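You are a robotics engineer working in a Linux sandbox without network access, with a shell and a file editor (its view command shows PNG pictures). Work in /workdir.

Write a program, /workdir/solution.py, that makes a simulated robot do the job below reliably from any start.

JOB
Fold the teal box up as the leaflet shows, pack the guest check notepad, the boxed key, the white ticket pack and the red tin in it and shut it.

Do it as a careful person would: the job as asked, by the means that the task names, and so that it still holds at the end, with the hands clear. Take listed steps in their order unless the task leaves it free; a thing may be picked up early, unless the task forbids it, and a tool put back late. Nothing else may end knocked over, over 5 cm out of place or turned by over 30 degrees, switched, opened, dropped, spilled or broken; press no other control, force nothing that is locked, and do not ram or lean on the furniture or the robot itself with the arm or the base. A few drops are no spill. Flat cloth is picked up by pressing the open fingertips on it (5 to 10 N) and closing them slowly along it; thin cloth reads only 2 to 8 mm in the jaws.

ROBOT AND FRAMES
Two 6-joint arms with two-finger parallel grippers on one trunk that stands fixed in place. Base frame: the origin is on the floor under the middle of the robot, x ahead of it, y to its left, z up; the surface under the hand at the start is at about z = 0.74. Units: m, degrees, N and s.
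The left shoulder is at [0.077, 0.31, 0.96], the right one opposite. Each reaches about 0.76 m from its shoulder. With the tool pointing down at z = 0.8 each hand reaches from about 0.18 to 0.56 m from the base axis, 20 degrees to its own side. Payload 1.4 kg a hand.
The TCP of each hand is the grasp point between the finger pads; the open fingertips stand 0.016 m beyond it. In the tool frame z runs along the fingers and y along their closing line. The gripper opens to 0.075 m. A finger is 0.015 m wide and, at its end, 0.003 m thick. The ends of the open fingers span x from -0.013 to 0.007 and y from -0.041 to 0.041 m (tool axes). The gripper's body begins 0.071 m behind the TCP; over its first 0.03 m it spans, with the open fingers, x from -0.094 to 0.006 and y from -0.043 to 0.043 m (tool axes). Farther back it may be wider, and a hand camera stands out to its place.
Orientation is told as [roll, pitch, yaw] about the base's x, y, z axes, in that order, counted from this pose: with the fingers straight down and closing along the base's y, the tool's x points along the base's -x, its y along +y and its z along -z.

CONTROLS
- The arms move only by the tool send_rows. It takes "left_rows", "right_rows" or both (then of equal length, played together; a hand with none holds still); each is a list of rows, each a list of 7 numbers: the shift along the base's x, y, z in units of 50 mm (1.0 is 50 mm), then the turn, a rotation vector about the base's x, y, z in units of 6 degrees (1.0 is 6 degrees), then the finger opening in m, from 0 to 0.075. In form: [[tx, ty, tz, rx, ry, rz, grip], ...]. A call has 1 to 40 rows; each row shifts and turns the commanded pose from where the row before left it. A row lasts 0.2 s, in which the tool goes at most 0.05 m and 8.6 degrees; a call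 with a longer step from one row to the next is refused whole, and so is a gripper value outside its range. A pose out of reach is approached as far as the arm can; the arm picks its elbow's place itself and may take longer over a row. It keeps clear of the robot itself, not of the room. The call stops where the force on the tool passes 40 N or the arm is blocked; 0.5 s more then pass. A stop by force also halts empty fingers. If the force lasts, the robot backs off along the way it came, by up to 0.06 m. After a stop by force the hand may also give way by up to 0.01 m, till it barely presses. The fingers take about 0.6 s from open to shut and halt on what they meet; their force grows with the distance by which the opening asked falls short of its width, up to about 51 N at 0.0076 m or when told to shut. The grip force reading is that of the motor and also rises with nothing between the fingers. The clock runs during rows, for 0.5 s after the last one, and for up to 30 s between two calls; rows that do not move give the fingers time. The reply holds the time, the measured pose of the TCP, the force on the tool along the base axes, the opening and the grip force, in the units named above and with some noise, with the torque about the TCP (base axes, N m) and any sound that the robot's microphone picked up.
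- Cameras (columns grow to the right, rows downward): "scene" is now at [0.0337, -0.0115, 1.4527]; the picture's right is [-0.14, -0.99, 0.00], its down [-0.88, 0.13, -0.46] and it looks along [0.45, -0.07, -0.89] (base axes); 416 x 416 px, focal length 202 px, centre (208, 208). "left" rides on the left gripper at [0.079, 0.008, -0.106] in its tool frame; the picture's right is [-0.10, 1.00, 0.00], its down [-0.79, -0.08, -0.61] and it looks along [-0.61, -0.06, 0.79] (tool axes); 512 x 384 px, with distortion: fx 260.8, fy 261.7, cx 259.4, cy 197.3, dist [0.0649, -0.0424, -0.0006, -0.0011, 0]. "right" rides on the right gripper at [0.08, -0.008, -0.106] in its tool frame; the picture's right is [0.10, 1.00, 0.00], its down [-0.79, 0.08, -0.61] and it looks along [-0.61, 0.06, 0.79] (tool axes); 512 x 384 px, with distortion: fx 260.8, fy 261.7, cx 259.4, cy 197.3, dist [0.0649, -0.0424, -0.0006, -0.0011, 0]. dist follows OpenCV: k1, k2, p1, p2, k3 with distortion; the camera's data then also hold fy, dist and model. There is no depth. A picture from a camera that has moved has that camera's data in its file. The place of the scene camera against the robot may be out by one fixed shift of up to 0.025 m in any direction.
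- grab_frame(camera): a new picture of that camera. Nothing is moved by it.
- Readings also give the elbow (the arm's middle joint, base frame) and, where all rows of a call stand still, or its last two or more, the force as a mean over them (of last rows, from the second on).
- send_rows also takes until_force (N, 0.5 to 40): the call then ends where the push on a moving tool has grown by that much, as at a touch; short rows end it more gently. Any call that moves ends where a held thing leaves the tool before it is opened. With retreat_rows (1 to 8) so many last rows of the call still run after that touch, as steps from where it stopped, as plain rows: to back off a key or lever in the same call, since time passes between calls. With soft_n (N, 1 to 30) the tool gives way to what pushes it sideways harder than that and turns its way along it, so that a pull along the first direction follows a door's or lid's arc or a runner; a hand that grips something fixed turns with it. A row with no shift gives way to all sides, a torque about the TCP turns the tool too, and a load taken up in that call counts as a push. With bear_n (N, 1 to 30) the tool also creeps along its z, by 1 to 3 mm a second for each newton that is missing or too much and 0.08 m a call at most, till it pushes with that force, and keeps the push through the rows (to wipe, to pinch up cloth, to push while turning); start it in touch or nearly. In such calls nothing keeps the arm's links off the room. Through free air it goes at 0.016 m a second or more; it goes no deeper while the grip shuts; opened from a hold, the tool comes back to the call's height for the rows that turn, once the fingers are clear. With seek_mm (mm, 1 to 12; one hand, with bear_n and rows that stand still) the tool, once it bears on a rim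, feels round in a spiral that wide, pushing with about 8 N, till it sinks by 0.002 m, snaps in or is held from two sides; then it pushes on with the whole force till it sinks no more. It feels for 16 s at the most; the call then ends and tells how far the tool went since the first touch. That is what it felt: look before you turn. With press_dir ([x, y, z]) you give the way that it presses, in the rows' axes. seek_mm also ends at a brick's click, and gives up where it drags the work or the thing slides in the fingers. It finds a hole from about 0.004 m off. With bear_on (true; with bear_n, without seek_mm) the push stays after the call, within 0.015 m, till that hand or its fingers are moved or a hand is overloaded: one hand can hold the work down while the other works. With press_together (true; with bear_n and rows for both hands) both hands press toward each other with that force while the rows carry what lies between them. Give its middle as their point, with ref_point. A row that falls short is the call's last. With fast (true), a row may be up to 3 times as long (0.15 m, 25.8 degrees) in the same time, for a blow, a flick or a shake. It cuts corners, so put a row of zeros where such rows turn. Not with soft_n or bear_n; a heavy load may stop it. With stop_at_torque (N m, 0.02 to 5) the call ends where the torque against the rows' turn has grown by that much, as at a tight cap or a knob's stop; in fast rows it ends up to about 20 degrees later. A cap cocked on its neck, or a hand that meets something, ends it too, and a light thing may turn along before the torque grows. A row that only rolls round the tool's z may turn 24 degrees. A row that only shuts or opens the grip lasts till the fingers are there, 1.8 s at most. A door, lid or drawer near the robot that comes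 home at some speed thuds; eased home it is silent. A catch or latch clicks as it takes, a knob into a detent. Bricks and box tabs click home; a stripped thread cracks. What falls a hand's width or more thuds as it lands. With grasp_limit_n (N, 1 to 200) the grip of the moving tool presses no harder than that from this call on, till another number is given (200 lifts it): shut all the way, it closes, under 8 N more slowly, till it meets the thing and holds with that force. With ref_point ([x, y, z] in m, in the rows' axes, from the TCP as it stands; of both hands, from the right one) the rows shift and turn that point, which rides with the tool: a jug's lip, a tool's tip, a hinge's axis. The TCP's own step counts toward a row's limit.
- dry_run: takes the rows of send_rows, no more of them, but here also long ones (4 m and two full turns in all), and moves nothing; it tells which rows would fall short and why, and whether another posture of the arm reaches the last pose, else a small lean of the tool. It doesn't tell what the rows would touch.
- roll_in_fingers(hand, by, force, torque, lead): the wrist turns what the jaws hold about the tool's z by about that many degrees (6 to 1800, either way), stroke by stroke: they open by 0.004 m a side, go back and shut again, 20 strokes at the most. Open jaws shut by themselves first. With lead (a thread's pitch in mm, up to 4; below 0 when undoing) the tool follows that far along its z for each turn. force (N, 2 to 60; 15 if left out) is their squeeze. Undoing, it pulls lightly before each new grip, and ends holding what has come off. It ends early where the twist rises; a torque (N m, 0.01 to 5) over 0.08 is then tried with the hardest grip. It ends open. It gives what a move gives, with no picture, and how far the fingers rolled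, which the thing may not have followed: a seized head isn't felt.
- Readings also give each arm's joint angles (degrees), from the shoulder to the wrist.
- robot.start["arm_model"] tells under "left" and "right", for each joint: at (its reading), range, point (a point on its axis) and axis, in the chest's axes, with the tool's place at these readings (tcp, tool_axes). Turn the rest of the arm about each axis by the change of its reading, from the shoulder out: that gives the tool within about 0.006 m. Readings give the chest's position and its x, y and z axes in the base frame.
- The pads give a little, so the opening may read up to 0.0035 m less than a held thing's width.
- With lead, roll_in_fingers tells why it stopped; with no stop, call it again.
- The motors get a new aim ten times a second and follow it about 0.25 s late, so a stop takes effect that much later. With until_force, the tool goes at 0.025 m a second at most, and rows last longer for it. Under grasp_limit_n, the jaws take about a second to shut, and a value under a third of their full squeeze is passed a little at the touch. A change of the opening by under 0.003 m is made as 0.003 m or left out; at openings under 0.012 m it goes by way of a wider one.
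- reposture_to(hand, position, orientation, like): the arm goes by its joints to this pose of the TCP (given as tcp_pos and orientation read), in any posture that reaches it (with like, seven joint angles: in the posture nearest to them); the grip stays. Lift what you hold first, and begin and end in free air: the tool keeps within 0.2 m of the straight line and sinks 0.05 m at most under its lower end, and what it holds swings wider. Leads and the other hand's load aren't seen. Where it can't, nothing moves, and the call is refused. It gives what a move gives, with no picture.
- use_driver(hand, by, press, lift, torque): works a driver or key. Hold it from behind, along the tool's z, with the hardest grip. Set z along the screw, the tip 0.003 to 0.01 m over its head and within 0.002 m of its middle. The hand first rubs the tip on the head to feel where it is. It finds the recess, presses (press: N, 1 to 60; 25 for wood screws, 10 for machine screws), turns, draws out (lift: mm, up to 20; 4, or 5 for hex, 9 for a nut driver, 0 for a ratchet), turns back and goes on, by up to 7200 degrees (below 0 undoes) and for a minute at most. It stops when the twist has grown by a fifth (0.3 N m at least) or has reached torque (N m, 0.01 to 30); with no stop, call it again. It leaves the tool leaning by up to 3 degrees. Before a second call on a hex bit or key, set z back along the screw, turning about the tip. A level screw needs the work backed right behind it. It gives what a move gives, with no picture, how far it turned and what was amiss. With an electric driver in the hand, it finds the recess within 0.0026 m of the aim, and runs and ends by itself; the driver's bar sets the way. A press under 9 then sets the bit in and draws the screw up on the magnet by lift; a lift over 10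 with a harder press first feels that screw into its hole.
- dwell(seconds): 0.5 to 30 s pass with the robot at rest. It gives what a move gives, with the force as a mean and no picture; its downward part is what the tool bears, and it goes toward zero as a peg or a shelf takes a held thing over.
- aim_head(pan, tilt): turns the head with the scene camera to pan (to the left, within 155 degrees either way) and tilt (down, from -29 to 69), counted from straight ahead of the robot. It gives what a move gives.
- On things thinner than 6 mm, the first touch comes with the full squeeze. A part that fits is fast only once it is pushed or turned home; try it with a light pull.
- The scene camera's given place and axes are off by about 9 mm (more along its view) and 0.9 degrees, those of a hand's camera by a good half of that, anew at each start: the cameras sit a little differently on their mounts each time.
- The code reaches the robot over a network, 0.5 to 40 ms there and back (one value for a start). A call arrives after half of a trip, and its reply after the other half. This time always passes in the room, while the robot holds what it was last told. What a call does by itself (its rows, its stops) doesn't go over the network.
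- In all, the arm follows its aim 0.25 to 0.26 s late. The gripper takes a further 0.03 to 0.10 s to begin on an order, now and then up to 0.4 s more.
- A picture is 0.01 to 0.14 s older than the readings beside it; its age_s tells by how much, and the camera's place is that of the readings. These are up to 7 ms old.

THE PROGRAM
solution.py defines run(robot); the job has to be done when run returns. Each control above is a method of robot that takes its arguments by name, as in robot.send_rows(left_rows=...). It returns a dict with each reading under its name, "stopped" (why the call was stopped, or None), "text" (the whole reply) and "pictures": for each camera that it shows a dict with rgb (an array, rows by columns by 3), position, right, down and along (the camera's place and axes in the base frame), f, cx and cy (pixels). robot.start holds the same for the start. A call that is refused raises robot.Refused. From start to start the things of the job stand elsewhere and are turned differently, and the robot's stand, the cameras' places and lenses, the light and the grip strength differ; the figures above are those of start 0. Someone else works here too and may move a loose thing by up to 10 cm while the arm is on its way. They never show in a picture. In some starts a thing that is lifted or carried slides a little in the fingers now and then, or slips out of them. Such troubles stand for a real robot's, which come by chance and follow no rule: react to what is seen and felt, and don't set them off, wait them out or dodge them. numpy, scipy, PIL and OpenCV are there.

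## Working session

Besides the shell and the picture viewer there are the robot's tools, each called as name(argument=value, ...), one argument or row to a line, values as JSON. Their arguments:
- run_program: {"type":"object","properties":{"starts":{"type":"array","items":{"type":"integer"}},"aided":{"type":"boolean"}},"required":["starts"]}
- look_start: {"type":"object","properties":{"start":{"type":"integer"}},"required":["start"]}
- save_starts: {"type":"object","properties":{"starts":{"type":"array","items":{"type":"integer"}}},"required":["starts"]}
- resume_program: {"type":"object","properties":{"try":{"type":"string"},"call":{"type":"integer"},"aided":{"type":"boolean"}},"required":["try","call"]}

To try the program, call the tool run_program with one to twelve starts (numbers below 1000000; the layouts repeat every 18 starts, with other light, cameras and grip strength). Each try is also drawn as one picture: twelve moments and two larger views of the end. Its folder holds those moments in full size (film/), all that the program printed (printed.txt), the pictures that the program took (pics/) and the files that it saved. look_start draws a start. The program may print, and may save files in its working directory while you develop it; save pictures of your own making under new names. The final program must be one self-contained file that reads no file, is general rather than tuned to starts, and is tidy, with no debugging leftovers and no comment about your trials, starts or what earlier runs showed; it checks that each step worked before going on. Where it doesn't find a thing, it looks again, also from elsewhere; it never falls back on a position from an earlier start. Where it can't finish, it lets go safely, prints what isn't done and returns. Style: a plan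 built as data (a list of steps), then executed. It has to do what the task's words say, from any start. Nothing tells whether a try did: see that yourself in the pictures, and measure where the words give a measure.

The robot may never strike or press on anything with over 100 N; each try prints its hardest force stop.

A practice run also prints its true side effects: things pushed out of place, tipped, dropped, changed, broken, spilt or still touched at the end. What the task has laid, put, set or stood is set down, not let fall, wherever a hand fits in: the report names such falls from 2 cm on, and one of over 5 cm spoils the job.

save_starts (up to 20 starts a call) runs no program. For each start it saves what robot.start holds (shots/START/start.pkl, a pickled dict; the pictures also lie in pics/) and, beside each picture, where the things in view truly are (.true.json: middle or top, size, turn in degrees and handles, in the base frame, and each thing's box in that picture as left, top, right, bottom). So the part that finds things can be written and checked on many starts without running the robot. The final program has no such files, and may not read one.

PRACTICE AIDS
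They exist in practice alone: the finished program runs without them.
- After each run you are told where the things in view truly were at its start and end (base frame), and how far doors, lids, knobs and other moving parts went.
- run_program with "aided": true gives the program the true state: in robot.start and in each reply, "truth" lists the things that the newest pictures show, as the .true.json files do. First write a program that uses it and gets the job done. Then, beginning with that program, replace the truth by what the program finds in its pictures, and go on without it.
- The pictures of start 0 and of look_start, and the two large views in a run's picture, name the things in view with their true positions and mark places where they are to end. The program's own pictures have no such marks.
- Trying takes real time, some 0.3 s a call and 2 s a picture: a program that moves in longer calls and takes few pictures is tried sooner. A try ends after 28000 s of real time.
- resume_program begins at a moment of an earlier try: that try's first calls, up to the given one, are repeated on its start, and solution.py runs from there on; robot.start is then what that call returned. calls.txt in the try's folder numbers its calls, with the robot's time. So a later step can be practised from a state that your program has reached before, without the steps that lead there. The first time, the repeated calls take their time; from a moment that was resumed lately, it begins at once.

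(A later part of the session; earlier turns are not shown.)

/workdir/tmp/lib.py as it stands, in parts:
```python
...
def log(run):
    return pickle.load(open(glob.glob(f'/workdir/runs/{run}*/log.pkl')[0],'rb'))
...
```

```bash
cd /workdir && cat src/job.py
```

```text
SPAN = {'side': WALL, 'wing': WING_X - LID_X, 'flap': FLAP_END - LID_END, 'inner': INNER_Y - INNER_END, 'front': WALL}


def crease_frame(box, name, along=0.0):
    """Axes on a crease: x the way its panel points when flat, y along the crease, z off the panel it hangs on."""
    parent, point, axis, _ = PANELS[name]
    return box.frames[parent] @ frame(np.column_stack([np.cross(EZ, axis), -axis, EZ]), point + along * np.abs(axis))


def polar(radius, degrees):
    return radius * np.array([np.cos(np.radians(degrees)), np.sin(np.radians(degrees))])


class Stance:
    """A hand over a crease with its jaws closing across it. Places are (outward, up) from the crease;
    side tells how far outward of the jaws' middle the fingertip lies that is meant."""

    def __init__(self, box, name, hand, along, slant, flip):
        self.name, self.hand, self.along, self.slant, self.flip = name, hand, along, slant, flip
        self.length = SPAN[name.rstrip('+-')]
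        self.anchor(box)

    def anchor(self, box):
        self.K = crease_frame(box, self.name, self.along)

    def pose(self, lean, place, side=0.0):
        R = self.K[:3, :3] @ rot(EY, -lean) @ rot(EX, self.slant) @ axes(-EZ, self.flip * EY)
        return tip_pose(R, apply(self.K, [place[0], 0, place[1]]), self.flip * side)

    def pressing(self, force, lean, place, side=0.0):
        force = (0, -force) if np.isscalar(force) else force
        return loaded(self.hand, self.pose(lean, place, side), self.K[:3, :3] @ [force[0], 0, force[1]], (0, self.flip * side, TIP))

    def tip(self, rig, side=0.0):
        return apply(inv(self.K) @ rig.pose(self.hand), [0, self.flip * side, TIP])[::2]

    def lean(self, rig):
        out, up = self.tip(rig, .01) - self.tip(rig)
        return np.degrees(np.arctan2(up, out))


class Job:
    def __init__(self, rig):
        self.rig = rig
        self.box = None

    def obstacles(self, without=()):
        keep = [k for k, name in enumerate(NAMES) if name not in without]
        F = np.array([self.box.frames[n] for n in NAMES])[RIM_PANEL]
        P = np.einsum('nij,nj->ni', F[:, :3, :3], RIM_POINT) + F[:, :3, 3]
        return P[np.isin(RIM_PANEL, keep) & (P[:, 2] > TABLE + .012)]

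    def room(self, hand, poses, gap, obstacles):
        joints = min(joint_room(hand, T) for T in poses)
        if joints < 0:
            return joints - 100
        body = np.vstack(hand_parts(gap)[8:])
        return min(joints, *(1000 * min(hand_clearance(T, gap, obstacles), apply(T, body)[:, 2].min() - TABLE - .018) for T in poses))

    def choose(self, what, options):
        """options: (room, awkwardness, value)."""
        room, _, value = max(options, key=lambda o: min(o[0], 10) - o[1])
        print('  choose', what, round(room, 1), {k: v for k, v in vars(value).items() if k in ('hand', 'along', 'slant', 'flip')} if isinstance(value, Stance) else '')
        if room < 0:
            raise Failed(f'no hand gets at {what}')
        return value

    def observe(self, *cameras, unsure=None):
        views = [self.rig.look(camera) for camera in cameras]
        sigma = {**{n: 4 if abs(a) > 3 else .5 for n, a in self.box.angles.items()}, **(unsure or {})}
        box = self.box
        if 'scene' in cameras:
            box, _ = place_by_outline(views[cameras.index('scene')], box, range(-12, 13, 3), .05)
        box, share, _ = fit_box(views, box, (.015, .015, .0015, .4, .4, 5), sigma, (20, 14, 10, 7, 5, 4, 3, 3))
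        self.box = box.at(frame(rot(EZ, yaw_of(box.T)), [*box.T[:2, 3], TABLE]))
        return share

    def stance_for(self, name, places, hands, pry_lean, lean):
        others = self.obstacles([n for n in NAMES if name in carried_by(n)])

        def options():
            for hand, along, slant, flip in itertools.product(hands, places, (0, -15, 15, -30, 30), (1, -1)):
                s = Stance(self.box, name, hand, along, slant, flip)
                poses = [s.pose(-2, (.025, 0)), s.pose(pry_lean, (-.01, 0), -OPEN / 2), s.pose(0, (.025, .07))]
                tight = min(self.room(hand, poses, OPEN, others), self.room(hand, [s.pose(lean, polar(.035, 90 + lean))], .01, others))
                stretch = max(60 - inverse(hand, poses[0])[0][2], 0)
                yield tight, abs(slant) / 4 + 10 * abs(along - places[0]) + stretch / 4, s

        return self.choose(name, options())

    def pry(self, s, most, level):
        """Bends a flat panel up a little: one fingertip holds the card down, the other lifts the panel by its cut edge."""
        rig, hand, inside = self.rig, s.hand, .012
        wide = min(OPEN, s.length + inside + .009)
        place, lean = np.array([-inside, CARD / 2]), -1.0
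        for _ in range(3):
            rig.move({hand: [s.pose(lean, (place[0], z), -wide / 2) for z in (.012, 0)]}, grip={hand: wide}, step=.04, rest=1)
            rig.move({hand: [s.pressing(21, lean, place, -wide / 2)]}, step=.02)
            self.trace(s, 'press', False)
            miss = s.tip(rig, -wide / 2)[0] + inside
            if abs(miss) < .0035:
                break
            place[0] -= .8 * miss
        for _ in range(4):
            on_outer = np.dot(rig.torque(hand), s.K[:3, 1]) < 0
            if not on_outer and s.lean(rig) < level:
                break
            lean += .5 if on_outer else -.7
            rig.move({hand: [s.pressing(21, lean, place, -wide / 2)]})
            self.trace(s, f'level {lean:.1f}', False)
        rig.move({hand: [s.pressing(21, lean, place, -wide / 2 + .001)]}, grip={hand: 0}, grasp_limit_n=13, rest=3)
        gap = rig.gap(hand)
        place = (s.tip(rig, -gap / 2)[0], CARD / 2)
        self.trace(s, 'pinch', False)
        for limit, leans in zip((12, 11), np.array_split(np.arange(2, most + 1, 4), 2)):
            rig.move({hand: [s.pressing(21, lean, place, -gap / 2) for lean in leans]}, grasp_limit_n=limit)
        self.trace(s, 'leant')
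        rig.move({hand: [s.pressing(force, lean, place, -OPEN / 2) for force, lean in zip((10, 5, 2, 0), np.array([.8, .6, .4, .2]) * most)]
                  + [s.pose(0, (-inside, z), -OPEN / 2) for z in (.01, .06)]}, grip={hand: OPEN}, rest=1)

    def lift_edge(self, s, lean):
        """Pries a panel till its edge stays clear of the table. Gives its angle."""
        rig, hand = self.rig, s.hand
        rig.travel({hand: s.pose(0, (.025, .06))}, grip={hand: OPEN}, rest=2)
        for level in (.2, -.4, .6, -.8, .2, -.4, None):
            self.observe(hand, 'scene', unsure={s.name: 8})
            s.anchor(self.box)
            angle = self.box.angles[s.name] + self.box.angles['top'] * (s.name == 'inner')
            if angle > 10:
                return angle
            if level is None:
                raise Failed(f'the {s.name} would not come off the table')
            self.pry(s, lean, level)

    def climb(self, s, angle):
        """Shuts the jaws on a panel that stands up a little, rising with it till it is upright between them."""
        rig, hand = self.rig, s.hand
        depth = s.length * np.sin(np.radians(min(angle + 2, 24))) + .001
        gaps = np.array([s.length - .008, .036, .028, .021, .015, .009, 0])
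        path = [s.pressing(6, 0, polar(s.length, np.degrees(np.arctan2(depth, gap))) - (0, depth), gap / 2) for gap in gaps]
        rig.move({hand: [s.pose(-1, (-.010, .01), -OPEN / 2), s.pressing(5, -1, (-.010, CARD / 2), -OPEN / 2)]}, step=.02, rest=1)
        self.trace(s, 'back')
        rig.move({hand: path[:1]}, grip={hand: gaps[0]}, grasp_limit_n=200, rest=2)
        rig.move({hand: path[1:]}, grip={hand: gaps[1:]}, rest=1)
        self.trace(s, 'climbed', False)
        for limit in (45, 200):
            rig.move({}, grip={hand: 0}, grasp_limit_n=limit)
        self.trace(s, 'shut')
        return .0006 < rig.gap(hand) < .004

    def take_panel(self, s, lean=30):
        """Ends with the panel upright between the jaws."""
        for _ in range(3):
            if self.climb(s, self.lift_edge(s, lean)):
                return
            self.rig.move({s.hand: [s.pose(0, (.025, .06))]}, grip={s.hand: OPEN}, rest=2)
        raise Failed('no grip')

    def bend(self, s, most, lean, seconds=8, force=7):
        """Bends the panel in the jaws far over, so that it springs back to about upright. Ends with open jaws round it."""
        rig, hand = self.rig, s.hand
        x, radius = s.tip(rig)
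        s.K = s.K @ frame(None, [x, 0, 0])

        def bending(angle, force):
            beyond = np.radians(max(angle - 90 - lean, 0))
            gap = (s.length - radius) * np.sin(beyond) + CARD if beyond else 0
            return s.pressing(force, min(angle - 90, lean), polar(radius, angle), gap / 2), gap

        path, gaps = zip(*(bending(a, force) for a in np.r_[np.linspace(90, 90 + lean, 7)[1:], np.linspace(90 + lean, most, 3)[1:]]))
        rig.move({hand: path}, grip={hand: gaps}, rest=2)
        rig.call('dwell', seconds=seconds)
        self.trace(s, f'held r={radius:.3f}')
        rig.move({hand: [s.pose(a - 90, polar(radius + .002, a)) for a in np.linspace(90 + lean - 6, 90, 6)]}, grip={hand: .03})

    def fold_flap(self, name, places, most, hands=HANDS, lean=38, seconds=8):
        rig = self.rig
        s = self.stance_for(name, places, hands, 30, lean)
        hand = s.hand
        self.take_panel(s)
        self.bend(s, most, lean, seconds)
        rig.move({hand: [s.pose(0, (0, .11))]}, rest=2)
        self.box = self.box.bent({name: .635 * most - 6.3})
        self.observe(hand, 'scene', unsure={name: 8})

    def raise_front(self, hands):
        rig = self.rig
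        s = self.stance_for('inner', (0, -.015, .015, -.034, .034), hands, 22, 36)
        hand = s.hand
        self.take_panel(s, 22)
        self.bend(s, 160, 36, force=4)
        radius = .032
        rig.move({hand: [s.pose(0, (0, radius))]}, rest=1)
        self.trace(s, 'upright')
        rig.move({}, grip={hand: 0}, grasp_limit_n=200, rest=2)
        s.name = 'front'
        s.anchor(self.box)
        way = [(5, 98), (15, 108), (30, 120), (45, 130), (60, 138), (75, 143), (85, 145)]
        path = [s.pressing(polar(-3, f) + polar(f / 70, f + 90), w - 90, polar(WALL + .0044, f) + polar(radius, w)) for f, w in way]
        rig.move({hand: path}, rest=2)
        rig.call('dwell', seconds=6)
        self.trace(s, 'raised')
        rig.move({hand: [s.pose(w - 90, polar(WALL + .0044, f) + polar(radius, w)) for f, w in ((70, 140), (50, 132))]})
        rig.move({}, grip={hand: .025}, rest=1)
        rig.move({hand: [s.pose(42, polar(WALL + .0044, 50) + polar(.075, 132)), s.pose(0, (.01, .15))]}, rest=2)
        self.box = self.box.bent({'front': 48, 'inner': 82})
        self.observe(hand, 'scene', unsure={'front': 10, 'inner': 10})

    def roll_front(self, hand):
        rig = self.rig
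        s = self.choose('roll', [(min(joint_room(hand, s.pose(lean, (0, .05))) for lean in (0, -35)), 0, s)
                                 for flip in (1, -1) for s in [Stance(self.box, 'front', hand, .01 * flip, 0, flip)]])
        start = self.box.angles['front']

        def behind(angle, lean):
            corner = polar(WALL + .0044, angle) + polar(.0015, angle - 90)
            return corner + polar(.012, max(lean + 90, angle) + 180)

        first = behind(start, 0) + (.008, 0)
        rig.travel({hand: s.pose(0, first + (0, .07), OPEN / 2)}, grip={hand: OPEN})
        rig.move({hand: [s.pose(0, first, OPEN / 2)]}, step=.025, rest=1)
        self.trace(s, 'behind')
        way = list(zip(np.linspace(start, 90, 6), (0, 0, -5, -15, -25, -35)))
        rig.move({hand: [s.pressing((-k * .4, -.5), lean, behind(a, lean), OPEN / 2) for k, (a, lean) in enumerate(way)]}, step=.01, rest=1)
        self.trace(s, 'up')
        hinge = np.array([-.002, WALL + .004])
        for angle, radius, force in ((160, .036, 1), (180, .039, 2), (200, .041, 3), (220, .043, 6), (235, .044, 7), (250, .045, 6), (260, .045, 4), (270, .045, 3)):
            inner = hinge + polar(radius, angle) + polar(.002, angle - 90)
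            outer = np.array([.0015, min(.046, inner[1])])
            gap = np.linalg.norm(inner - outer)
            lean = -np.degrees(np.arcsin((inner[1] - outer[1]) / gap))
            rig.move({hand: [s.pressing((-1, -force), lean, (inner + outer) / 2)]}, grip={hand: gap if angle < 270 else 0}, step=.01, rest=1, grasp_limit_n=200)
            self.trace(s, f'rolled {angle}')
        rig.move({hand: [s.pose(0, (-.002, .02))]}, grip={hand: .02})
        rig.move({hand: [s.pose(0, (-.002, z)) for z in (.03, .045, .06, .12)]}, grip={hand: OPEN}, step=.02, rest=2)
        self.box = self.box.bent({'front': 90, 'top': 90, 'inner': 90})
        self.observe(hand, 'scene')

    def flatten_ridge(self, hand):
        """Presses the top of the front wall flat with the sloping side of the fingers."""
        rig = self.rig
        K = crease_frame(self.box, 'front')

        def pose(lean, place, force=(0, 0)):
            R = K[:3, :3] @ rot(EY, -lean) @ axes(-EZ, EX)
            T = frame(R, apply(K, [place[0], 0, place[1]]) - R @ SLOPE)
            return loaded(hand, T, K[:3, :3] @ [force[0], 0, force[1]], SLOPE)

        def show(tag):
            rig.call('grab_frame', camera=hand)
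            t = true_box()
            print('  ', len(LOG), tag, (apply(inv(K) @ rig.pose(hand), SLOPE) * 1000).round(), (K[:3, :3].T @ rig.force(hand)).round(), {n: round(t.angles[n]) for n in ('front', 'top', 'inner', 'side-', 'side+')}, TRUE['teal box']['centre'])

        start = self.box.angles['front']
        first = polar(WALL + .005, start) + (.010, 0)
        rig.travel({hand: pose(-20, first + (.02, .07))}, grip={hand: 0})
        rig.move({hand: [pose(-20, first)]}, step=.025)
        show('behind')
        rig.move({hand: [pose(-20 + 4 * k, polar(WALL + .005, a), (-.3 * k, -.2 * k)) for k, a in enumerate(np.linspace(start, 90, 6))]}, step=.01)
        show('up')
        for lean, force in ((0, 5), (10, 10), (20, 15), (30, 20), (38, 24)):
            rig.move({hand: [pose(lean, (-.002, WALL + .003), polar(force, 225 + lean * .9))]}, step=.015, turn=5, rest=1)
            show(f'{lean} {force}')
        rig.call('dwell', seconds=6)
        rig.move({hand: [pose(25, (0, WALL + .005)), pose(10, (.02, WALL + .06))]}, step=.02)
        show('off')
        self.box = self.box.bent(true_box().angles)

    def shift_box(self, name, goal):
        """Takes the box by a standing wall and slides it."""
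        rig = self.rig
        options = []
        for hand, flip in itertools.product(HANDS, (1, -1)):
            s = Stance(self.box, name, hand, 0, 0, flip)
            T = s.pose(0, (0, .03))
            options.append((min(joint_room(hand, P) for P in (T, goal @ inv(self.box.T) @ T)), 0, s))
        s = self.choose('wall', options)
        hand, T = s.hand, s.pose(0, (0, .03))
        rig.travel({hand: T}, grip={hand: .035}, height=TABLE + .10)
        rig.move({}, grip={hand: 0}, grasp_limit_n=200, rest=2)
        rig.move({hand: [blend(self.box.T, goal, k) @ inv(self.box.T) @ T for k in np.linspace(0, 1, 5)[1:]]}, step=.015, turn=4, rest=2)
        self.box = self.box.at(goal)
        s.anchor(self.box)
        rig.move({}, grip={hand: .035}, rest=1)
        rig.move({hand: [s.pose(0, (0, .11))]}, rest=2)
        self.observe(hand, 'scene')

    def hold_down(self, hand, point):
        rig = self.rig
        point = apply(self.box.T, [*point, CARD])
        options = [(joint_room(hand, T), abs(pitch - 30) / 5 + abs(abs(spin) - 90) / 30, T) for pitch in (30, 20, 10, 0) for spin in (-90, -60, 60, 90)
                   for T in [tip_pose(leaning(hand, point, pitch, 0, spin), point)]]
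        T = self.choose('hold', options)
        rig.travel({hand: shifted(T, .015 * EZ)}, grip={hand: 0}, height=TABLE + .10)
        rig.move({hand: [T, loaded(hand, T, -18 * EZ)]}, step=.02, rest=1)

    def fold_ear(self, name, hand, most=140):
        rig = self.rig
        side = PANELS[name][0]

        def pose(angle, flip, up=0.0):
            K = crease_frame(self.box.bent({side: 88}), name, np.sign(PANELS[name][3][0, 0]) * (HX + .033 + up))
            out, top = K[:3, :3] @ rot(EY, -angle) @ EX, K[:3, 1] * np.sign(K[2, 1])
            return tip_pose(axes(-top, flip * out), K[:3, 3] + out * (.035 + .004 * flip))

        flip = self.choose(name, [(min(joint_room(hand, pose(a, f)) for a in np.linspace(0, most, 8)), 0, f) for f in (1, -1)])
        rig.travel({hand: pose(0, flip, .06)}, grip={hand: .035}, height=TABLE + .10, rest=2)
        self.observe(hand)
        start = self.box.angles[name]
        rig.move({hand: [pose(start, flip, .06), pose(start, flip)]}, step=.03, rest=1)
        rig.move({}, grip={hand: 0}, grasp_limit_n=200, rest=2)
        print('  ear gap', rig.gap(hand))
        rig.move({hand: [pose(a, flip) for a in np.linspace(start, most, 19)[1:]]}, turn=8.4, rest=1)
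        rig.call('dwell', seconds=8)
        self.trace(Stance(self.box, side, hand, 0, 0, 1), 'ear held')
        rig.move({hand: [pose(a, flip) for a in np.linspace(most, 82, 9)[1:]]}, turn=8.4, rest=1)
        rig.move({}, grip={hand: .025}, rest=1)
        rig.move({hand: [pose(82, flip, .07)]}, rest=2)
        self.box = self.box.bent({name: 82})
        self.observe(hand, unsure={name: 8})
```

```bash
cd /workdir && cat src/dev.py src/e17.py src/e18.py
```

```text
import pickle, time, traceback, sys, copy
LOG = []
TRUE = {}
JOB = [None]
GRIP = {}
np.set_printoptions(precision=3, suppress=True, linewidth=200)
TN = {'front': 'front wall', 'top': 'wall top', 'inner': 'inner wall', 'back': 'back wall', 'lid': 'lid', 'flap': 'lid flap'}
for _n, _w in (('-', 'left'), ('+', 'right')):
    TN.update({'side' + _n: _w + ' side', 'wing' + _n: _w + ' lid wing', 'front ear' + _n: _w + ' front ear', 'back ear' + _n: _w + ' back ear'})
_call = Rig.call


def packed(v):
    if isinstance(v, Box):
        return ('BOX', v.T, v.angles)
    return copy.deepcopy(v)


def snapshot(rig):
    job = JOB[0]
    if LOG:
        LOG[-1]['after'] = dict(offsets=dict(rig.offsets), mounts=dict(rig.mounts), aim=copy.deepcopy(rig.aim), grip={**rig.grip, **GRIP}, true=dict(TRUE),
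                                job={k: packed(v) for k, v in vars(job).items() if k != 'rig'} if job else {})


def _logged(self, control, **kw):
    snapshot(self)
    r = _call(self, control, **kw)
    for h in HANDS:
        if h + '_rows' in kw and control == 'send_rows':
            GRIP[h] = kw[h + '_rows'][-1][6]
    if control == 'grab_frame':
        for t in r.get('truth') or []:
            TRUE[t['name']] = t
    rec = {k: v for k, v in r.items() if k not in ('pictures', 'truth')}
    if control == 'grab_frame':
        rec['pictures'] = {kw['camera']: r['pictures'][kw['camera']]}
        rec['truth'] = r.get('truth')
        rec['true'] = dict(TRUE)
    f = sys._getframe(1)
    stack = []
    while f and len(stack) < 6:
        stack.append(f.f_code.co_name)
        f = f.f_back
    rec.update(control=control, args=kw, aim={h: self.aim[h].copy() for h in HANDS}, offsets=dict(self.offsets), mounts=dict(self.mounts), stack=stack)
    LOG.append(rec)
    if control == 'send_rows' and (r['stopped'] or 'out of reach' in r['text']) and 'until_force' not in kw:
        print('  !', len(LOG), stack[1:4], (r['stopped'] or '')[:90], [l[:150] for l in r['text'].split('\n') if 'reach' in l or 'meet' in l])
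    for l in r['text'].split('\n'):
        if control != 'grab_frame' and any(w in l.lower() for w in ('click', 'thud', 'sound', 'heard', 'crack')):
            print('  sound', len(LOG), l[:150])
    return r


Rig.call = _logged


def true_box():
    b = TRUE['teal box']
    return Box(frame(rot(EZ, b['yaw']), [*b['centre'][:2], TABLE]), {n: TRUE.get('teal box ' + t, {}).get('now', 0.0) for n, t in TN.items()})


def run(robot):
    rig = Rig(robot)
    try:
        main(rig)
    except Exception:
        print(traceback.format_exc(limit=-2))
    finally:
        snapshot(rig)
        pickle.dump(LOG, open('log.pkl', 'wb'))


_observe = Job.observe


def _obs(self, *a, **kw):
    before = self.box
    share = _observe(self, *a, **kw)
    t = true_box()
    if not hasattr(self, 'shift'):
        self.shift = self.box.T @ inv(t.T)
    e = untwist(inv(self.shift @ t.T) @ self.box.T) * [1000, 1000, 1000, 57.3, 57.3, 57.3]
    print(f'  see #{len(LOG)}', self.box.T[:2, 3], round(yaw_of(self.box.T), 1), 'share', round(share, 2), 'err', e[[0, 1, 2, 5]].round().astype(int),
          ' '.join(f'{n}:{a:.0f}/{t.angles[n]:.0f}' for n, a in self.box.angles.items() if abs(a - t.angles[n]) > 3 or abs(before.angles[n] - t.angles[n]) > 2 or n in (kw.get('unsure') or ())))
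    LOG[-1].update(guess=(before.T, before.angles), seen=(self.box.T, self.box.angles), observe=(a, kw), shift=self.shift)
    if USE_TRUE_ANGLES:
        if abs(e[:2]).max() > 6:
            self.box = self.box.at(self.shift @ t.T)
        self.box = self.box.bent(t.angles)
    return share


def _trace(self, s, tag, look=True):
    rig, hand = self.rig, s.hand
    g = rig.gap(hand)
    tips = np.r_[s.tip(rig, -g / 2), s.tip(rig, g / 2)] * 1000
    F = s.K[:3, :3].T @ rig.force(hand)
    z = s.K[:3, :3].T @ rig.pose(hand)[:3, 2]
    if TRACE and look:
        rig.call('grab_frame', camera=hand)
    t = true_box()
    print(f'   #{len(LOG)}', s.name, tag, tips.round().astype(int), 'lean', round(s.lean(rig), 1), 'gap', round(g * 1000, 1), rig.reply[hand + '_grip_force'], 'F', F.round().astype(int), round(float(rig.torque(hand) @ s.K[:3, 1]), 1),
          *([' '.join(f'{n}:{a:.0f}' for n, a in t.angles.items() if abs(a - self.box.angles[n]) > 2), TRUE['teal box']['centre'][:2]] if TRACE and look else []))


USE_TRUE_ANGLES = True
TRACE = True
Job.observe = _obs
Job.trace = _trace


def begin(rig):
    job = JOB[0] = Job(rig)
    if RESUME:
        import base64
        r = pickle.loads(base64.b64decode(RESUME))
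        rig.offsets, rig.mounts, rig.aim, rig.grip = r['offsets'], r['mounts'], r['aim'], r['grip']
        TRUE.update(r['true'])
        vars(job).update({k: Box(*v[1:]) if isinstance(v, tuple) and len(v) == 3 and isinstance(v[0], str) else v for k, v in r['job'].items()})
        LOG.extend({'control': 'none', 'text': ''} for _ in range(r['n']))
    return job

THICK = .016
THINGS = {'boxed key': (.146, .038), 'guest check notepad': (.108, .054), 'red tin': (.04, .04), 'white ticket pack': (.064, .032)}
SLOTS = {'boxed key': (0, .040, CARD), 'guest check notepad': (.026, -.017, CARD), 'red tin': (-.056, -.017, CARD),
         'white ticket pack': (.026, -.017, CARD + THICK)}


def thing_points(name, T):
    length, width = THINGS[name]
    return apply(T, block(np.linspace(-.5, .5, int(length / .01) + 2) * length, np.linspace(-.5, .5, 4) * width, (THICK,)))


def locate(job, name):
    job.rig.look('scene')
    t = TRUE[name]
    job.things[name] = job.shift @ frame(rot(EZ, t['yaw'] + 90 * (t['size'][1] > t['size'][0])), [*t['centre'][:2], t['centre'][2] - THICK / 2])
    return job.things[name]


def grips(name):
    length, width = THINGS[name]
    spare = max(length / 2 - .022, 0)
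    for slant, along, spin in itertools.product((0, 10, -10, 20, -20, 30, 38, 44), {0, -spare / 2, spare / 2},
                                                range(0, 360, 30 if length == width else 180)):
        R = rot(EZ, spin) @ rot(EY, -slant) @ DOWN
        yield abs(slant) / 5 + 200 * abs(along), tip_pose(R, [along, 0, .002 + .007 * np.sin(np.radians(abs(slant)))])


def around(job, name):
    return np.vstack([job.obstacles()] + [thing_points(n, T) for n, T in job.things.items() if n != name])


def room_at(job, hand, T, gap, points, lift):
    joints = min(joint_room(hand, shifted(T, z * EZ)) for z in (0, lift))
    if joints < 0:
        return joints - 100
    body = apply(T, np.vstack(hand_parts(gap)[8:]))[:, 2].min() - TABLE
    return min(joints, 1000 * body, *(1000 * hand_clearance(shifted(T, z * EZ), gap, points) + 4 for z in (0, .03, .06)))


def transfers(job, name, start, goals, hands, lift):
    points, width = around(job, name), THINGS[name][1]
    for hand, (cost, G) in itertools.product(hands, grips(name)):
        first = room_at(job, hand, start @ G, min(width + .024, OPEN), points, lift)
        for extra, goal in goals if first > 0 else ():
            yield min(first, room_at(job, hand, goal @ G, width + .006, points, lift)), cost + extra, (hand, G, goal)


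def carry(job, name, hand, G, goal, height):
    rig, width = job.rig, THINGS[name][1]
    T = job.things[name] @ G
    rig.travel({hand: shifted(T, .06 * EZ)}, grip={hand: min(width + .024, OPEN)}, height=TABLE + .19, rest=2)
    rig.look(hand)
    rig.move({hand: [shifted(T, .012 * EZ), shifted(T, -.002 * EZ)]}, step=.025, rest=2)
    print('  at', (apply(inv(job.things[name]) @ rig.pose(hand), [0, 0, TIP]) * 1000).round(), rig.force(hand))
    rig.move({}, grip={hand: 0}, grasp_limit_n=25, rest=2)
    print('  gap', rig.gap(hand))
    T = goal @ G
    rig.travel({hand: shifted(T, .075 * EZ)}, height=height, rest=2)
    rig.look(hand)
    rig.move({hand: [shifted(T, .012 * EZ), shifted(T, -.003 * EZ)]}, step=.02, rest=2)
    print('  down', (apply(inv(goal) @ rig.pose(hand), [0, 0, TIP]) * 1000).round(), rig.force(hand))
    rig.move({}, grip={hand: rig.gap(hand) + .008}, rest=1)
    rig.move({hand: [shifted(T, z * EZ) for z in (.02, .09)]}, step=.03, rest=2)
    rig.look(hand)
    locate(job, name)
    print('  off by', (untwist(inv(goal) @ job.things[name]) * [1000, 1000, 1000, 57, 57, 57]).round())


def pack(job, name):
    rig = job.rig
    turns = range(0, 360, 30 if name == 'red tin' else 180)
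    slots = [(0, job.box.T @ frame(rot(EZ, turn), SLOTS[name])) for turn in turns]
    for _ in range(2):
        start = locate(job, name)
        best = max(transfers(job, name, start, slots, HANDS, .16), key=lambda o: min(o[0], 10) - o[1], default=(-1,))
        if best[0] > 1.5:
            print(name, 'direct', best[:2], best[2][0])
            carry(job, name, *best[2], TABLE + .19)
            return rig.park(best[2][0])
        spots = [(abs(turn) / 30, frame(rot(EZ, turn), [.38, -.01, TABLE])) for turn in range(-90, 91, 30)]
        spots = [(cost, Q @ frame(rot(EZ, half))) for cost, Q in spots for half in (0, 180)
                 if any(o[0] > 1.5 and o[1] < 3 for o in transfers(job, name, Q, slots, HANDS, .16))]
        best = max(transfers(job, name, start, spots, HANDS, .04), key=lambda o: min(o[0], 10) - o[1], default=(-1,))
        print(name, 'relay', best[:2], len(spots))
        carry(job, name, *best[2], TABLE + .05)
        rig.park(best[2][0])


def main(rig):
    job = self = begin(rig)
    rig.park('right')
    job.things = {}
    for name in THINGS:
        locate(job, name)
    for name in THINGS:
        pack(job, name)
    job.observe('scene')


def on_lid(back, lid, radius, down=0.0, flap=90):
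    """(outward, up) from the front crease: a spot on the lid's outside, or so far down the flap's."""
    way = 180 - back - lid
    spot = np.array([-2 * HY, 0]) + polar(LID_Y - HY, 180 - back) + polar(radius, way)
    return spot + (polar(down, way - flap) + polar(CARD / 2, way - flap + 90) if down else polar(CARD / 2, way + 90))


def shut(job):
    rig, hand = job.rig, 'right'
    length = LID_END - LID_Y
    back = job.box.angles['back']
    way = [(45, 5, .125, 15), (60, 15, .12, 15), (75, 30, .115, 10), (82, 50, .112, 0), (85, 62, .112, -12), (86, 68, .112, -20)]
    first = on_lid(back, 0, length) + (-.015, -.015)

    def poses(s):
        return [s.pose(15, first + (0, z), -OPEN / 2) for z in (.06, 0)] + [s.pose(lean, on_lid(b, l, r), -OPEN / 2) for b, l, r, lean in way]

    s = job.choose('lid', [(min(joint_room(hand, T) for T in poses(s)), abs(slant) / 5, s) for flip in (1, -1) for slant in (0, 15, -15)
                           for s in [Stance(job.box, 'front', hand, 0, slant, flip)]])
    path = poses(s)
    rig.travel({hand: path[0]}, grip={hand: OPEN}, height=TABLE + .19)
    for k, T in enumerate(path[1:]):
        rig.move({hand: [T]}, step=.015, rest=1)
        job.trace(s, f'push {k}')
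    job.box = job.box.bent({'back': 86, 'lid': 68})
    job.observe(hand, unsure={'back': 4, 'lid': 5})
    s.anchor(job.box)
    for lid, flap, down in ((68, 104, .024), (74, 104, .024), (78, 100, .02)):
        inner, outer = on_lid(87, lid, .112), on_lid(87, lid, length, down, flap)
        gap, lean = np.linalg.norm(outer - inner), np.degrees(np.arctan2(*(outer - inner)[::-1]))
        rig.move({hand: [s.pose(lean, (inner + outer) / 2)]}, grip={hand: gap}, step=.005, rest=2, grasp_limit_n=200)
        job.trace(s, f'tuck {lid}')
    rig.move({hand: [s.pose(0, on_lid(88, 78, .112), -gap / 2)]}, step=.005, rest=1)
    job.trace(s, 'upright')
    rig.move({hand: [s.pose(8, on_lid(88, 80, .112), -.01)]}, grip={hand: .02}, step=.005, rest=1)
    job.trace(s, 'narrow')
    for force in (0, 5, 15):
        rig.move({hand: [s.pressing(force, 0, on_lid(90, 90, .12), -.01)]}, step=.008, rest=2)
        job.trace(s, f'press {force}')
    rig.call('dwell', seconds=20)
    rig.move({hand: [s.pose(0, on_lid(90, 90, .12) + (0, z), -.01) for z in (0, .01, .08)]}, step=.01, rest=2)
    job.trace(s, 'off')
    rig.park(hand)
    rig.call('dwell', seconds=10)
    job.box = job.box.bent({'back': 90, 'lid': 90})
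    job.observe('scene', unsure={'lid': 10})


def main(rig):
    job = self = begin(rig)
    for name in list(THINGS)[1:]:
        pack(job, name)
    job.observe('scene')
    shut(job)
```

```bash
cd /workdir && cat src/e12.py src/e13.py src/e14.py src/e15.py src/e16.py; cat tmp/lib.py tmp/show.py tmp/mock.py
```

```text
def raise2(job):
    rig = job.rig
    s = job.stance_for('inner', (0, -.015, .015, -.034, .034), ['right'], 22, 36)
    hand = s.hand
    x, radius = s.tip(rig)
    print('radius', x, radius)
    s.name = 'front'
    s.anchor(job.box)
    way = [(5, 92), (15, 100), (30, 112), (45, 124), (60, 134), (75, 141), (88, 145)]
    path = [s.pressing(polar(-3, f) + polar(f / 70, f + 90), w - 90, polar(WALL + .0044, f) + polar(radius, w)) for f, w in way]
    rig.move({hand: path}, rest=2)
    rig.call('dwell', seconds=4)
    job.trace(s, 'raised')
    rig.move({hand: [s.pose(w - 90, polar(WALL + .0044, f) + polar(radius, w)) for f, w in ((70, 122), (50, 100))]})
    rig.move({}, grip={hand: .025}, rest=1)
    rig.move({hand: [s.pose(10, polar(WALL + .0044, 50) + polar(.075, 100)), s.pose(0, (.03, .15))]}, rest=2)
    job.box = job.box.bent({'front': 48, 'inner': 50})
    job.observe(hand, 'scene', unsure={'front': 10, 'inner': 10})


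def roll2(job, hand):
    rig, self = job.rig, job
    s = self.choose('roll', [(min(joint_room(hand, s.pose(lean, (0, .05))) for lean in (0, -35)), 0, s)
                             for flip in (1, -1) for s in [Stance(self.box, 'front', hand, .01 * flip, 0, flip)]])
    A = self.box.angles
    f0, w0 = A['front'], A['front'] + A['top'] + A['inner']
    gap = .045

    def pushing(f, w, clear):
        return s.pose(-35, polar(WALL + .0044, f) + polar(.030, w) + polar(clear, w - 90), -gap / 2)

    rig.travel({hand: shifted(pushing(f0, w0, .018), .02 * EZ)}, grip={hand: gap}, height=TABLE + .13)
    rig.move({hand: [pushing(f0, w0, .018)]}, step=.025)
    self.trace(s, 'behind')
    rig.move({hand: [pushing(f0 + k * (88 - f0), w0 + k * (148 - w0), .004) for k in np.linspace(0, 1, 5)]}, step=.012, rest=1)
    self.trace(s, 'up')
    hinge = np.array([-.002, WALL + .003])
    for angle, radius, force in ((160, .033, 1), (180, .036, 2), (200, .039, 3), (220, .042, 5), (235, .044, 6), (250, .045, 6), (260, .046, 5), (270, .047, 4)):
        inner = hinge + polar(radius, angle) + polar(.002, angle - 90)
        outer = np.array([.0015, min(.046, inner[1])])
        gap = np.linalg.norm(inner - outer)
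        lean = -np.degrees(np.arcsin((inner[1] - outer[1]) / gap))
        rig.move({hand: [s.pressing((-1, -force), lean, (inner + outer) / 2)]}, grip={hand: gap if angle < 270 else 0}, step=.01, rest=1, grasp_limit_n=200)
        self.trace(s, f'rolled {angle}')
    for limit, force in ((14, 20), (14, 28), (8, 20)):
        rig.move({hand: [s.pose(0, (-.002, .016))]}, grip={hand: .016}, rest=1)
        rig.move({}, grip={hand: 0}, grasp_limit_n=limit, rest=2)
        self.trace(s, f'light {limit}')
        rig.move({hand: [s.pressing(force, 0, (-.002, .010))]}, step=.01, rest=2)
        self.trace(s, f'drag {force}')
    rig.move({hand: [s.pose(0, (-.002, .02))]}, grip={hand: .02})
    rig.move({hand: [s.pose(0, (-.002, z)) for z in (.03, .045, .06, .12)]}, grip={hand: OPEN}, step=.02, rest=2)
    self.box = self.box.bent({'front': 90, 'top': 90, 'inner': 90})
    self.observe(hand, 'scene')


def main(rig):
    job = begin(rig)
    roll2(job, 'right')
HEEL = np.array([-.06, 0, -.055])


def main(rig):
    job = self = begin(rig)
    hand = 'right'
    s = Stance(self.box, 'front', hand, -.01, 0, -1)
    x = s.tip(rig)[0]
    rig.move({hand: [s.pose(0, (x, .028))]}, grip={hand: .020}, rest=1)
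    s = Stance(self.box, 'front', hand, -.05, -25, -1)

    def heel(lean, inward, force, dx=0, height=.018, **kw):
        T = s.pose(lean, np.array([x + dx, .058]) - polar(.058 - height, 90 + lean))
        rig.move({hand: [loaded(hand, T, s.K[:3, :3] @ [-inward, 0, -force], HEEL)]}, step=.01, turn=5, rest=2, **kw)
        self.trace(s, f'heel {lean} {inward} {force}')

    heel(-3, 0, 0, .002, .03)
    heel(-3, 0, 12, .002)
    heel(-3, 6, 25, .002)
    heel(0, 0, 0, 0, .032)
    rig.move({}, grip={hand: 0}, grasp_limit_n=12, rest=2)
    self.trace(s, 'squeezed')
    rig.move({}, grip={hand: 0}, grasp_limit_n=8, rest=2)
    self.trace(s, 'squeezed')
    heel(0, 0, 8)
    heel(0, 0, 15)
    heel(0, 0, 28)
    heel(0, 6, 30)
    rig.move({}, grip={hand: 0}, grasp_limit_n=200, rest=2)
    self.trace(s, 'squeezed')
    rig.move({hand: [s.pose(0, (x, .03))]}, grip={hand: .02}, rest=2)
    self.trace(s, 'eased')
    rig.move({hand: [s.pose(0, (-.002, z)) for z in (.045, .06, .09)]}, grip={hand: OPEN}, step=.02, rest=2)
    self.box = self.box.bent({'front': 90, 'top': 90, 'inner': 90})
    self.observe(hand, 'scene')


def bend(self, s, most, lean, seconds=8, force=8):
    rig, hand = self.rig, s.hand
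    x, radius = s.tip(rig)
    s.K = s.K @ frame(None, [x, 0, 0])

    def bending(angle):
        tilt = np.interp(angle, (90, 90 + lean, 145, 175), (0, lean, lean, 8))
        beyond = np.radians(angle - 90 - tilt)
        gap = (s.length - radius) * np.sin(beyond) + .003 if beyond > .01 else 0
        return s.pressing(force, tilt, polar(radius, angle), gap / 2), gap

    path, gaps = zip(*map(bending, np.r_[np.linspace(90, 90 + lean, 7)[1:], np.linspace(90 + lean, most, 5)[1:]]))
    rig.move({hand: path}, grip={hand: gaps}, rest=2)
    self.trace(s, f'bent r={radius:.3f}')
    rig.call('dwell', seconds=seconds)
    self.trace(s, f'held r={radius:.3f}')
    rig.move({hand: [s.pose(min(a - 90, lean - 8), polar(radius + .002, a)) for a in np.linspace(most - 15, 90, 7)]}, grip={hand: .03})


Job.bend = bend


def main(rig):
    job = self = begin(rig)
    rig.aim['left'] = rig.read_pose('left')
    rig.travel({'right': rig.park_pose('right'), 'left': shifted(rig.target('left'), .15 * EZ)})
    rig.park('left')
    job.shift_box('side-', frame(rot(EZ, 5), [.405, -.40, TABLE]))
    job.fold_flap('wing-', (.215, .205, .225), 150, ['right'])
    job.fold_flap('wing+', (.215, .205, .225), 150, ['right'])
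    job.fold_flap('flap', (0, .02, -.02, .04), 172, ['right'])


def panel_points(box, names):
    keep = np.isin(RIM_PANEL, [NAMES.index(n) for n in names])
    F = np.array([box.frames[n] for n in NAMES])[RIM_PANEL]
    return (np.einsum('nij,nj->ni', F[:, :3, :3], RIM_POINT) + F[:, :3, 3])[keep]


def tip_back(job, most=88):
    rig, box = job.rig, job.box
    lid = panel_points(box, ['flap', 'wing-', 'wing+', 'lid'])

    def tilted(angle):
        return box.T @ about(-EX, (0, HY, CARD / 2), angle) @ inv(box.T)

    def options():
        for name, hand, along, slant, flip in itertools.product(('side-', 'side+'), HANDS, (0, -.007), (-30, -27, 27, 30), (1, -1)):
            s = Stance(box, name, hand, along, slant, flip)
            T = s.pose(0, (0, .038))
            tray = panel_points(box, [n for n in NAMES if 'ear' in n or n in ('front', 'inner')])
            room = min(job.room(hand, [T], .02, tray), job.room(hand, [tilted(a) @ T for a in np.linspace(0, most, 5)], .002, lid))
            yield room, abs(abs(slant) - 35) / 10 + (name == 'side+'), s

    s = job.choose('side', options())
    hand, T = s.hand, s.pose(0, (0, .038))
    rig.travel({hand: shifted(T, .05 * EZ)}, grip={hand: .03}, height=TABLE + .11)
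    rig.move({hand: [T]}, step=.03, rest=1)
    rig.move({}, grip={hand: 0}, grasp_limit_n=200, rest=2)
    job.trace(s, 'gripped')
    T = rig.pose(hand)
    for part in np.array_split(np.linspace(0, most, 13)[1:], 3):
        rig.move({hand: [loaded(hand, tilted(a) @ T, -3 * EZ) for a in part]}, step=.02, rest=1)
        job.trace(s, f'tilt {part[-1]}')
        print('   ', {k: TRUE['teal box'][k] for k in ('centre', 'yaw', 'tilt')})
    rig.call('grab_frame', camera='scene')
    rig.call('dwell', seconds=10)
    rig.move({hand: [tilted(a) @ T for a in np.linspace(most, 0, 13)[1:]]}, step=.02, rest=1)
    job.trace(s, 'back')
    rig.move({}, grip={hand: .03}, rest=2)
    rig.move({hand: [shifted(T, .06 * EZ)]})
    rig.park(hand)
    job.box = job.box.bent({'back': 45})
    job.observe('scene', unsure={'back': 10, 'lid': 5})


def main(rig):
    job = self = begin(rig)
    job.shift_box('side-', frame(rot(EZ, 24), [.425, -.38, TABLE]))
    tip_back(job)
HEEL = np.array([-.06, 0, -.055])


def press_home(job):
    rig, hand = job.rig, 'right'
    s = Stance(job.box, 'front', hand, -.05, -25, -1)
    x = -.002

    def heel(force, height=.018):
        T = s.pose(0, (x, height))
        rig.move({hand: [loaded(hand, T, -force * EZ, HEEL)]}, step=.01, turn=5, rest=2)
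        job.trace(s, f'heel {force}')

    rig.travel({hand: s.pose(0, (x, .07))}, grip={hand: .025}, height=TABLE + .12)
    heel(0, .032)
    heel(5)
    heel(10)
    heel(15)
    heel(25)
    heel(0, .032)
    rig.move({hand: [s.pose(0, (x, .09))]}, grip={hand: .04}, rest=2)
    job.observe(hand, 'scene')


def main(rig):
    job = self = begin(rig)
    press_home(job)
    hand = 'right'
    s = Stance(job.box, 'side-', hand, 0, 0, -1)
    T = s.pose(0, (0, .038))
    rig.travel({hand: shifted(T, .05 * EZ)}, grip={hand: .03}, height=TABLE + .11)
    rig.move({hand: [T]}, step=.03, rest=1)
    rig.move({}, grip={hand: 0}, grasp_limit_n=200, rest=2)
    job.trace(s, 'gripped')
    rig.call('dwell', seconds=4)
    job.trace(s, 'waited')
    T = rig.pose(hand)
    rig.move({hand: [shifted(T, .02 * EZ)]}, step=.005, rest=2)
    job.trace(s, 'lifted')
    rig.call('dwell', seconds=4)
    job.trace(s, 'waited')
    rig.move({hand: [T]}, step=.005, rest=2)
    job.trace(s, 'down')
    rig.move({}, grip={hand: .03}, rest=2)
    rig.move({hand: [shifted(T, .06 * EZ)]})
    job.observe(hand, 'scene')
import sys,pickle,glob,os
CORE=open('/workdir/src/ORDER').read().split()
def load(*files):
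    src=''.join(open('/workdir/src/'+f).read() for f in files)
    g={}; open('/tmp/_cat.py','w').write(src); exec(compile(src,'/tmp/_cat.py','exec'),g); return {k:v for k,v in g.items() if not k.startswith('__')}
def log(run):
    return pickle.load(open(glob.glob(f'/workdir/runs/{run}*/log.pkl')[0],'rb'))
def replay(G,r,cal=None):
    """a Rig standing at a log record"""
    class R:
        start=r;Refused=KeyError
        def grab_frame(s,camera): return r
    rig=G['Rig'](R());c=cal or r
    rig.offsets=dict(c['offsets']);rig.mounts=dict(c['mounts'])
    return rig
def view_of(G,r,cal=None):
    return replay(G,r,cal).look(r['args']['camera'])
TN = {'front': 'front wall', 'top': 'wall top', 'inner': 'inner wall', 'back': 'back wall', 'lid': 'lid', 'flap': 'lid flap'}
for _n, _w in (('-', 'left'), ('+', 'right')):
    TN.update({'side' + _n: _w + ' side', 'wing' + _n: _w + ' lid wing', 'front ear' + _n: _w + ' front ear', 'back ear' + _n: _w + ' back ear'})
def tbox(G,r):
    T=r['true'];b=T['teal box']
    return G['Box'](G['frame'](G['rot'](G['EZ'],b['yaw']),[*b['centre'][:2],.74]),{n:T.get('teal box '+t,{}).get('now',0.) for n,t in TN.items()})
def draw(G,v,box,sc=1.0,label=''):
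    import cv2,numpy as np
    im=cv2.resize(v.rgb,None,fx=sc,fy=sc,interpolation=cv2.INTER_CUBIC)
    k,P,uv,out=G['rim_in_view'](v,box)
    if len(k):
        o,f=G['rim_offsets'](v,k,uv,out,3)
        for p,a,b in zip(uv,o,f): cv2.circle(im,tuple(int(x) for x in((p+.5)*sc-.5)*4),int(4*max(sc*.7,1)),(255,255,0) if b and abs(a)<1.2 else (255,0,0),-1,shift=2)
    cv2.putText(im,label,(3,14),0,.5,(255,0,255),2)
    return im
def sheet(ims,cols,out='/workdir/tmp/a.png'):
    import cv2,numpy as np
    H=max(i.shape[0] for i in ims);W=max(i.shape[1] for i in ims)
    ims=[cv2.copyMakeBorder(i,0,H-i.shape[0],0,W-i.shape[1],0) for i in ims]
    while len(ims)%cols: ims.append(ims[0]*0)
    cv2.imwrite(out,np.vstack([np.hstack(ims[i:i+cols]) for i in range(0,len(ims),cols)])[...,::-1])
def job_at(G,run,n):
    """Job and Rig as they stood after call n of a run"""
    r=log(run)[n-1]; a=r['after']; rig=replay(G,r,a); rig.aim=a['aim']; job=G['Job'](rig)
    vars(job).update({k:G['Box'](*v[1:]) if isinstance(v,tuple) and len(v)==3 and isinstance(v[0],str) else v for k,v in a['job'].items()})
    return job
import sys; sys.path.insert(0,'tmp')
from lib import *
import cv2,numpy as np
L=log(sys.argv[1]); sc=float(sys.argv[2]); ims=[]
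for a in sys.argv[3:]:
    r=L[int(a)-1]; im=np.ascontiguousarray(list(r['pictures'].values())[0]['rgb'])
    im=cv2.resize(im,None,fx=sc,fy=sc,interpolation=cv2.INTER_AREA if sc<1 else cv2.INTER_CUBIC); cv2.putText(im,a,(3,14),0,.5,(255,0,255),2); ims.append(im)
sheet(ims,min(len(ims),max(1,int(1560//(512*sc)))))
"""Runs solution.py against a stand-in robot that only follows rows (no physics): mock.py RUN CALL"""
import sys,os; sys.path.insert(0,'/workdir/tmp')
from lib import *
import numpy as np
from scipy.spatial.transform import Rotation as Rot
L=log(sys.argv[1])[:int(sys.argv[2])]
g={}; exec(compile(open('/workdir/solution.py').read(),'solution.py','exec'),g)
class Mock:
    class Refused(Exception): pass
    def __init__(s):
        s.start=s.r={k:v for k,v in L[-1].items() if k not in('after','args','truth','pictures')}; s.pics={}; s.truth=list(L[-1]['after']['true'].values())
        for r in L: s.pics.update(r.get('pictures') or {})
        st=pickle.load(open('/workdir/shots/0/start.pkl','rb'))['pictures']; s.pics={**st,**s.pics}
        s.aim=dict(L[-1]['after']['aim'])
    def reply(s,**k): return {**s.r,'text':'','stopped':None,**k}
    def send_rows(s,**kw):
        for h in ('left','right'):
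            for row in kw.get(h+'_rows',[]):
                assert np.linalg.norm(row[:3])<=1.0001 and np.linalg.norm(row[3:6])*6<=8.6 and 0<=row[6]<=.075,row
                T=s.aim[h]; s.aim[h]=T=g['frame'](Rot.from_rotvec(np.array(row[3:6])*6,degrees=True).as_matrix()@T[:3,:3],T[:3,3]+np.array(row[:3])*.05)
                s.r[h+'_tcp_pos']=T[:3,3]; s.r[h+'_orientation']=Rot.from_matrix(T[:3,:3]@g['DOWN']).as_euler('xyz',degrees=True); s.r[h+'_finger_gap']=max(row[6],.001)
        return s.reply()
    def grab_frame(s,camera): return s.reply(pictures={camera:s.pics[camera]},truth=s.truth)
    def dwell(s,**k): return s.reply()
    aim_head=dwell
os.chdir('/tmp'); g['run'](Mock())
```

View /workdir/start0/pics/000_scene.png

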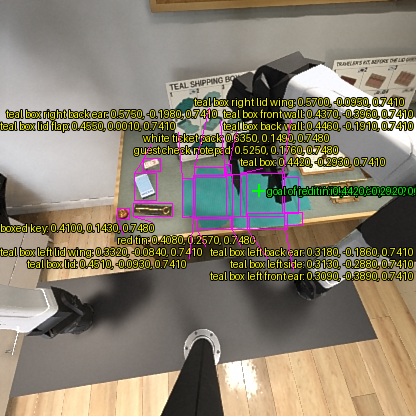

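```bash
cd /workdir && ls runs/048_start0 runs/048_start0/film | head -50; python3 tmp/show.py 048 0.75 499 501 503 505 507 509 511 513 520 523 2>&1 | tail -3
```

```text
runs/048_start0:
calls.txt
film
film.png
log.pkl
pics
printed.txt
solution.py

runs/048_start0/film:
00_652s.png
01_652s.png
02_668s.png
03_691s.png
04_694s.png
05_714s.png
06_732s.png
07_755s.png
08_759s.png
09_779s.png
10_827s.png
11_844s.png
    r=L[int(a)-1]; im=np.ascontiguousarray(list(r['pictures'].values())[0]['rgb'])
                                                ~^^^^^^^^^^^^
KeyError: 'pictures'
```

```bash
cd /workdir && python3 - <<'P'
import sys; sys.path.insert(0,'tmp')
from lib import *
L=log('048')
print([(i+1,r['args']['camera']) for i,r in enumerate(L) if r.get('pictures')])
P
python3 tmp/show.py 048 0.75 498 500 503 505 507 509 511 523
```

```text
[(407, 'scene'), (409, 'left'), (413, 'left'), (417, 'left'), (418, 'scene'), (420, 'scene'), (422, 'right'), (426, 'right'), (430, 'right'), (431, 'scene'), (433, 'scene'), (435, 'left'), (439, 'left'), (443, 'left'), (444, 'scene'), (446, 'scene'), (448, 'right'), (452, 'right'), (456, 'right'), (457, 'scene'), (459, 'scene'), (461, 'left'), (465, 'left'), (469, 'left'), (470, 'scene'), (472, 'scene'), (474, 'right'), (478, 'right'), (482, 'right'), (483, 'scene'), (485, 'scene'), (488, 'right'), (490, 'right'), (492, 'right'), (494, 'right'), (496, 'right'), (498, 'right'), (500, 'right'), (501, 'right'), (503, 'right'), (505, 'right'), (507, 'right'), (509, 'right'), (511, 'right'), (513, 'right'), (515, 'right'), (517, 'right'), (520, 'right'), (523, 'scene')]
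```

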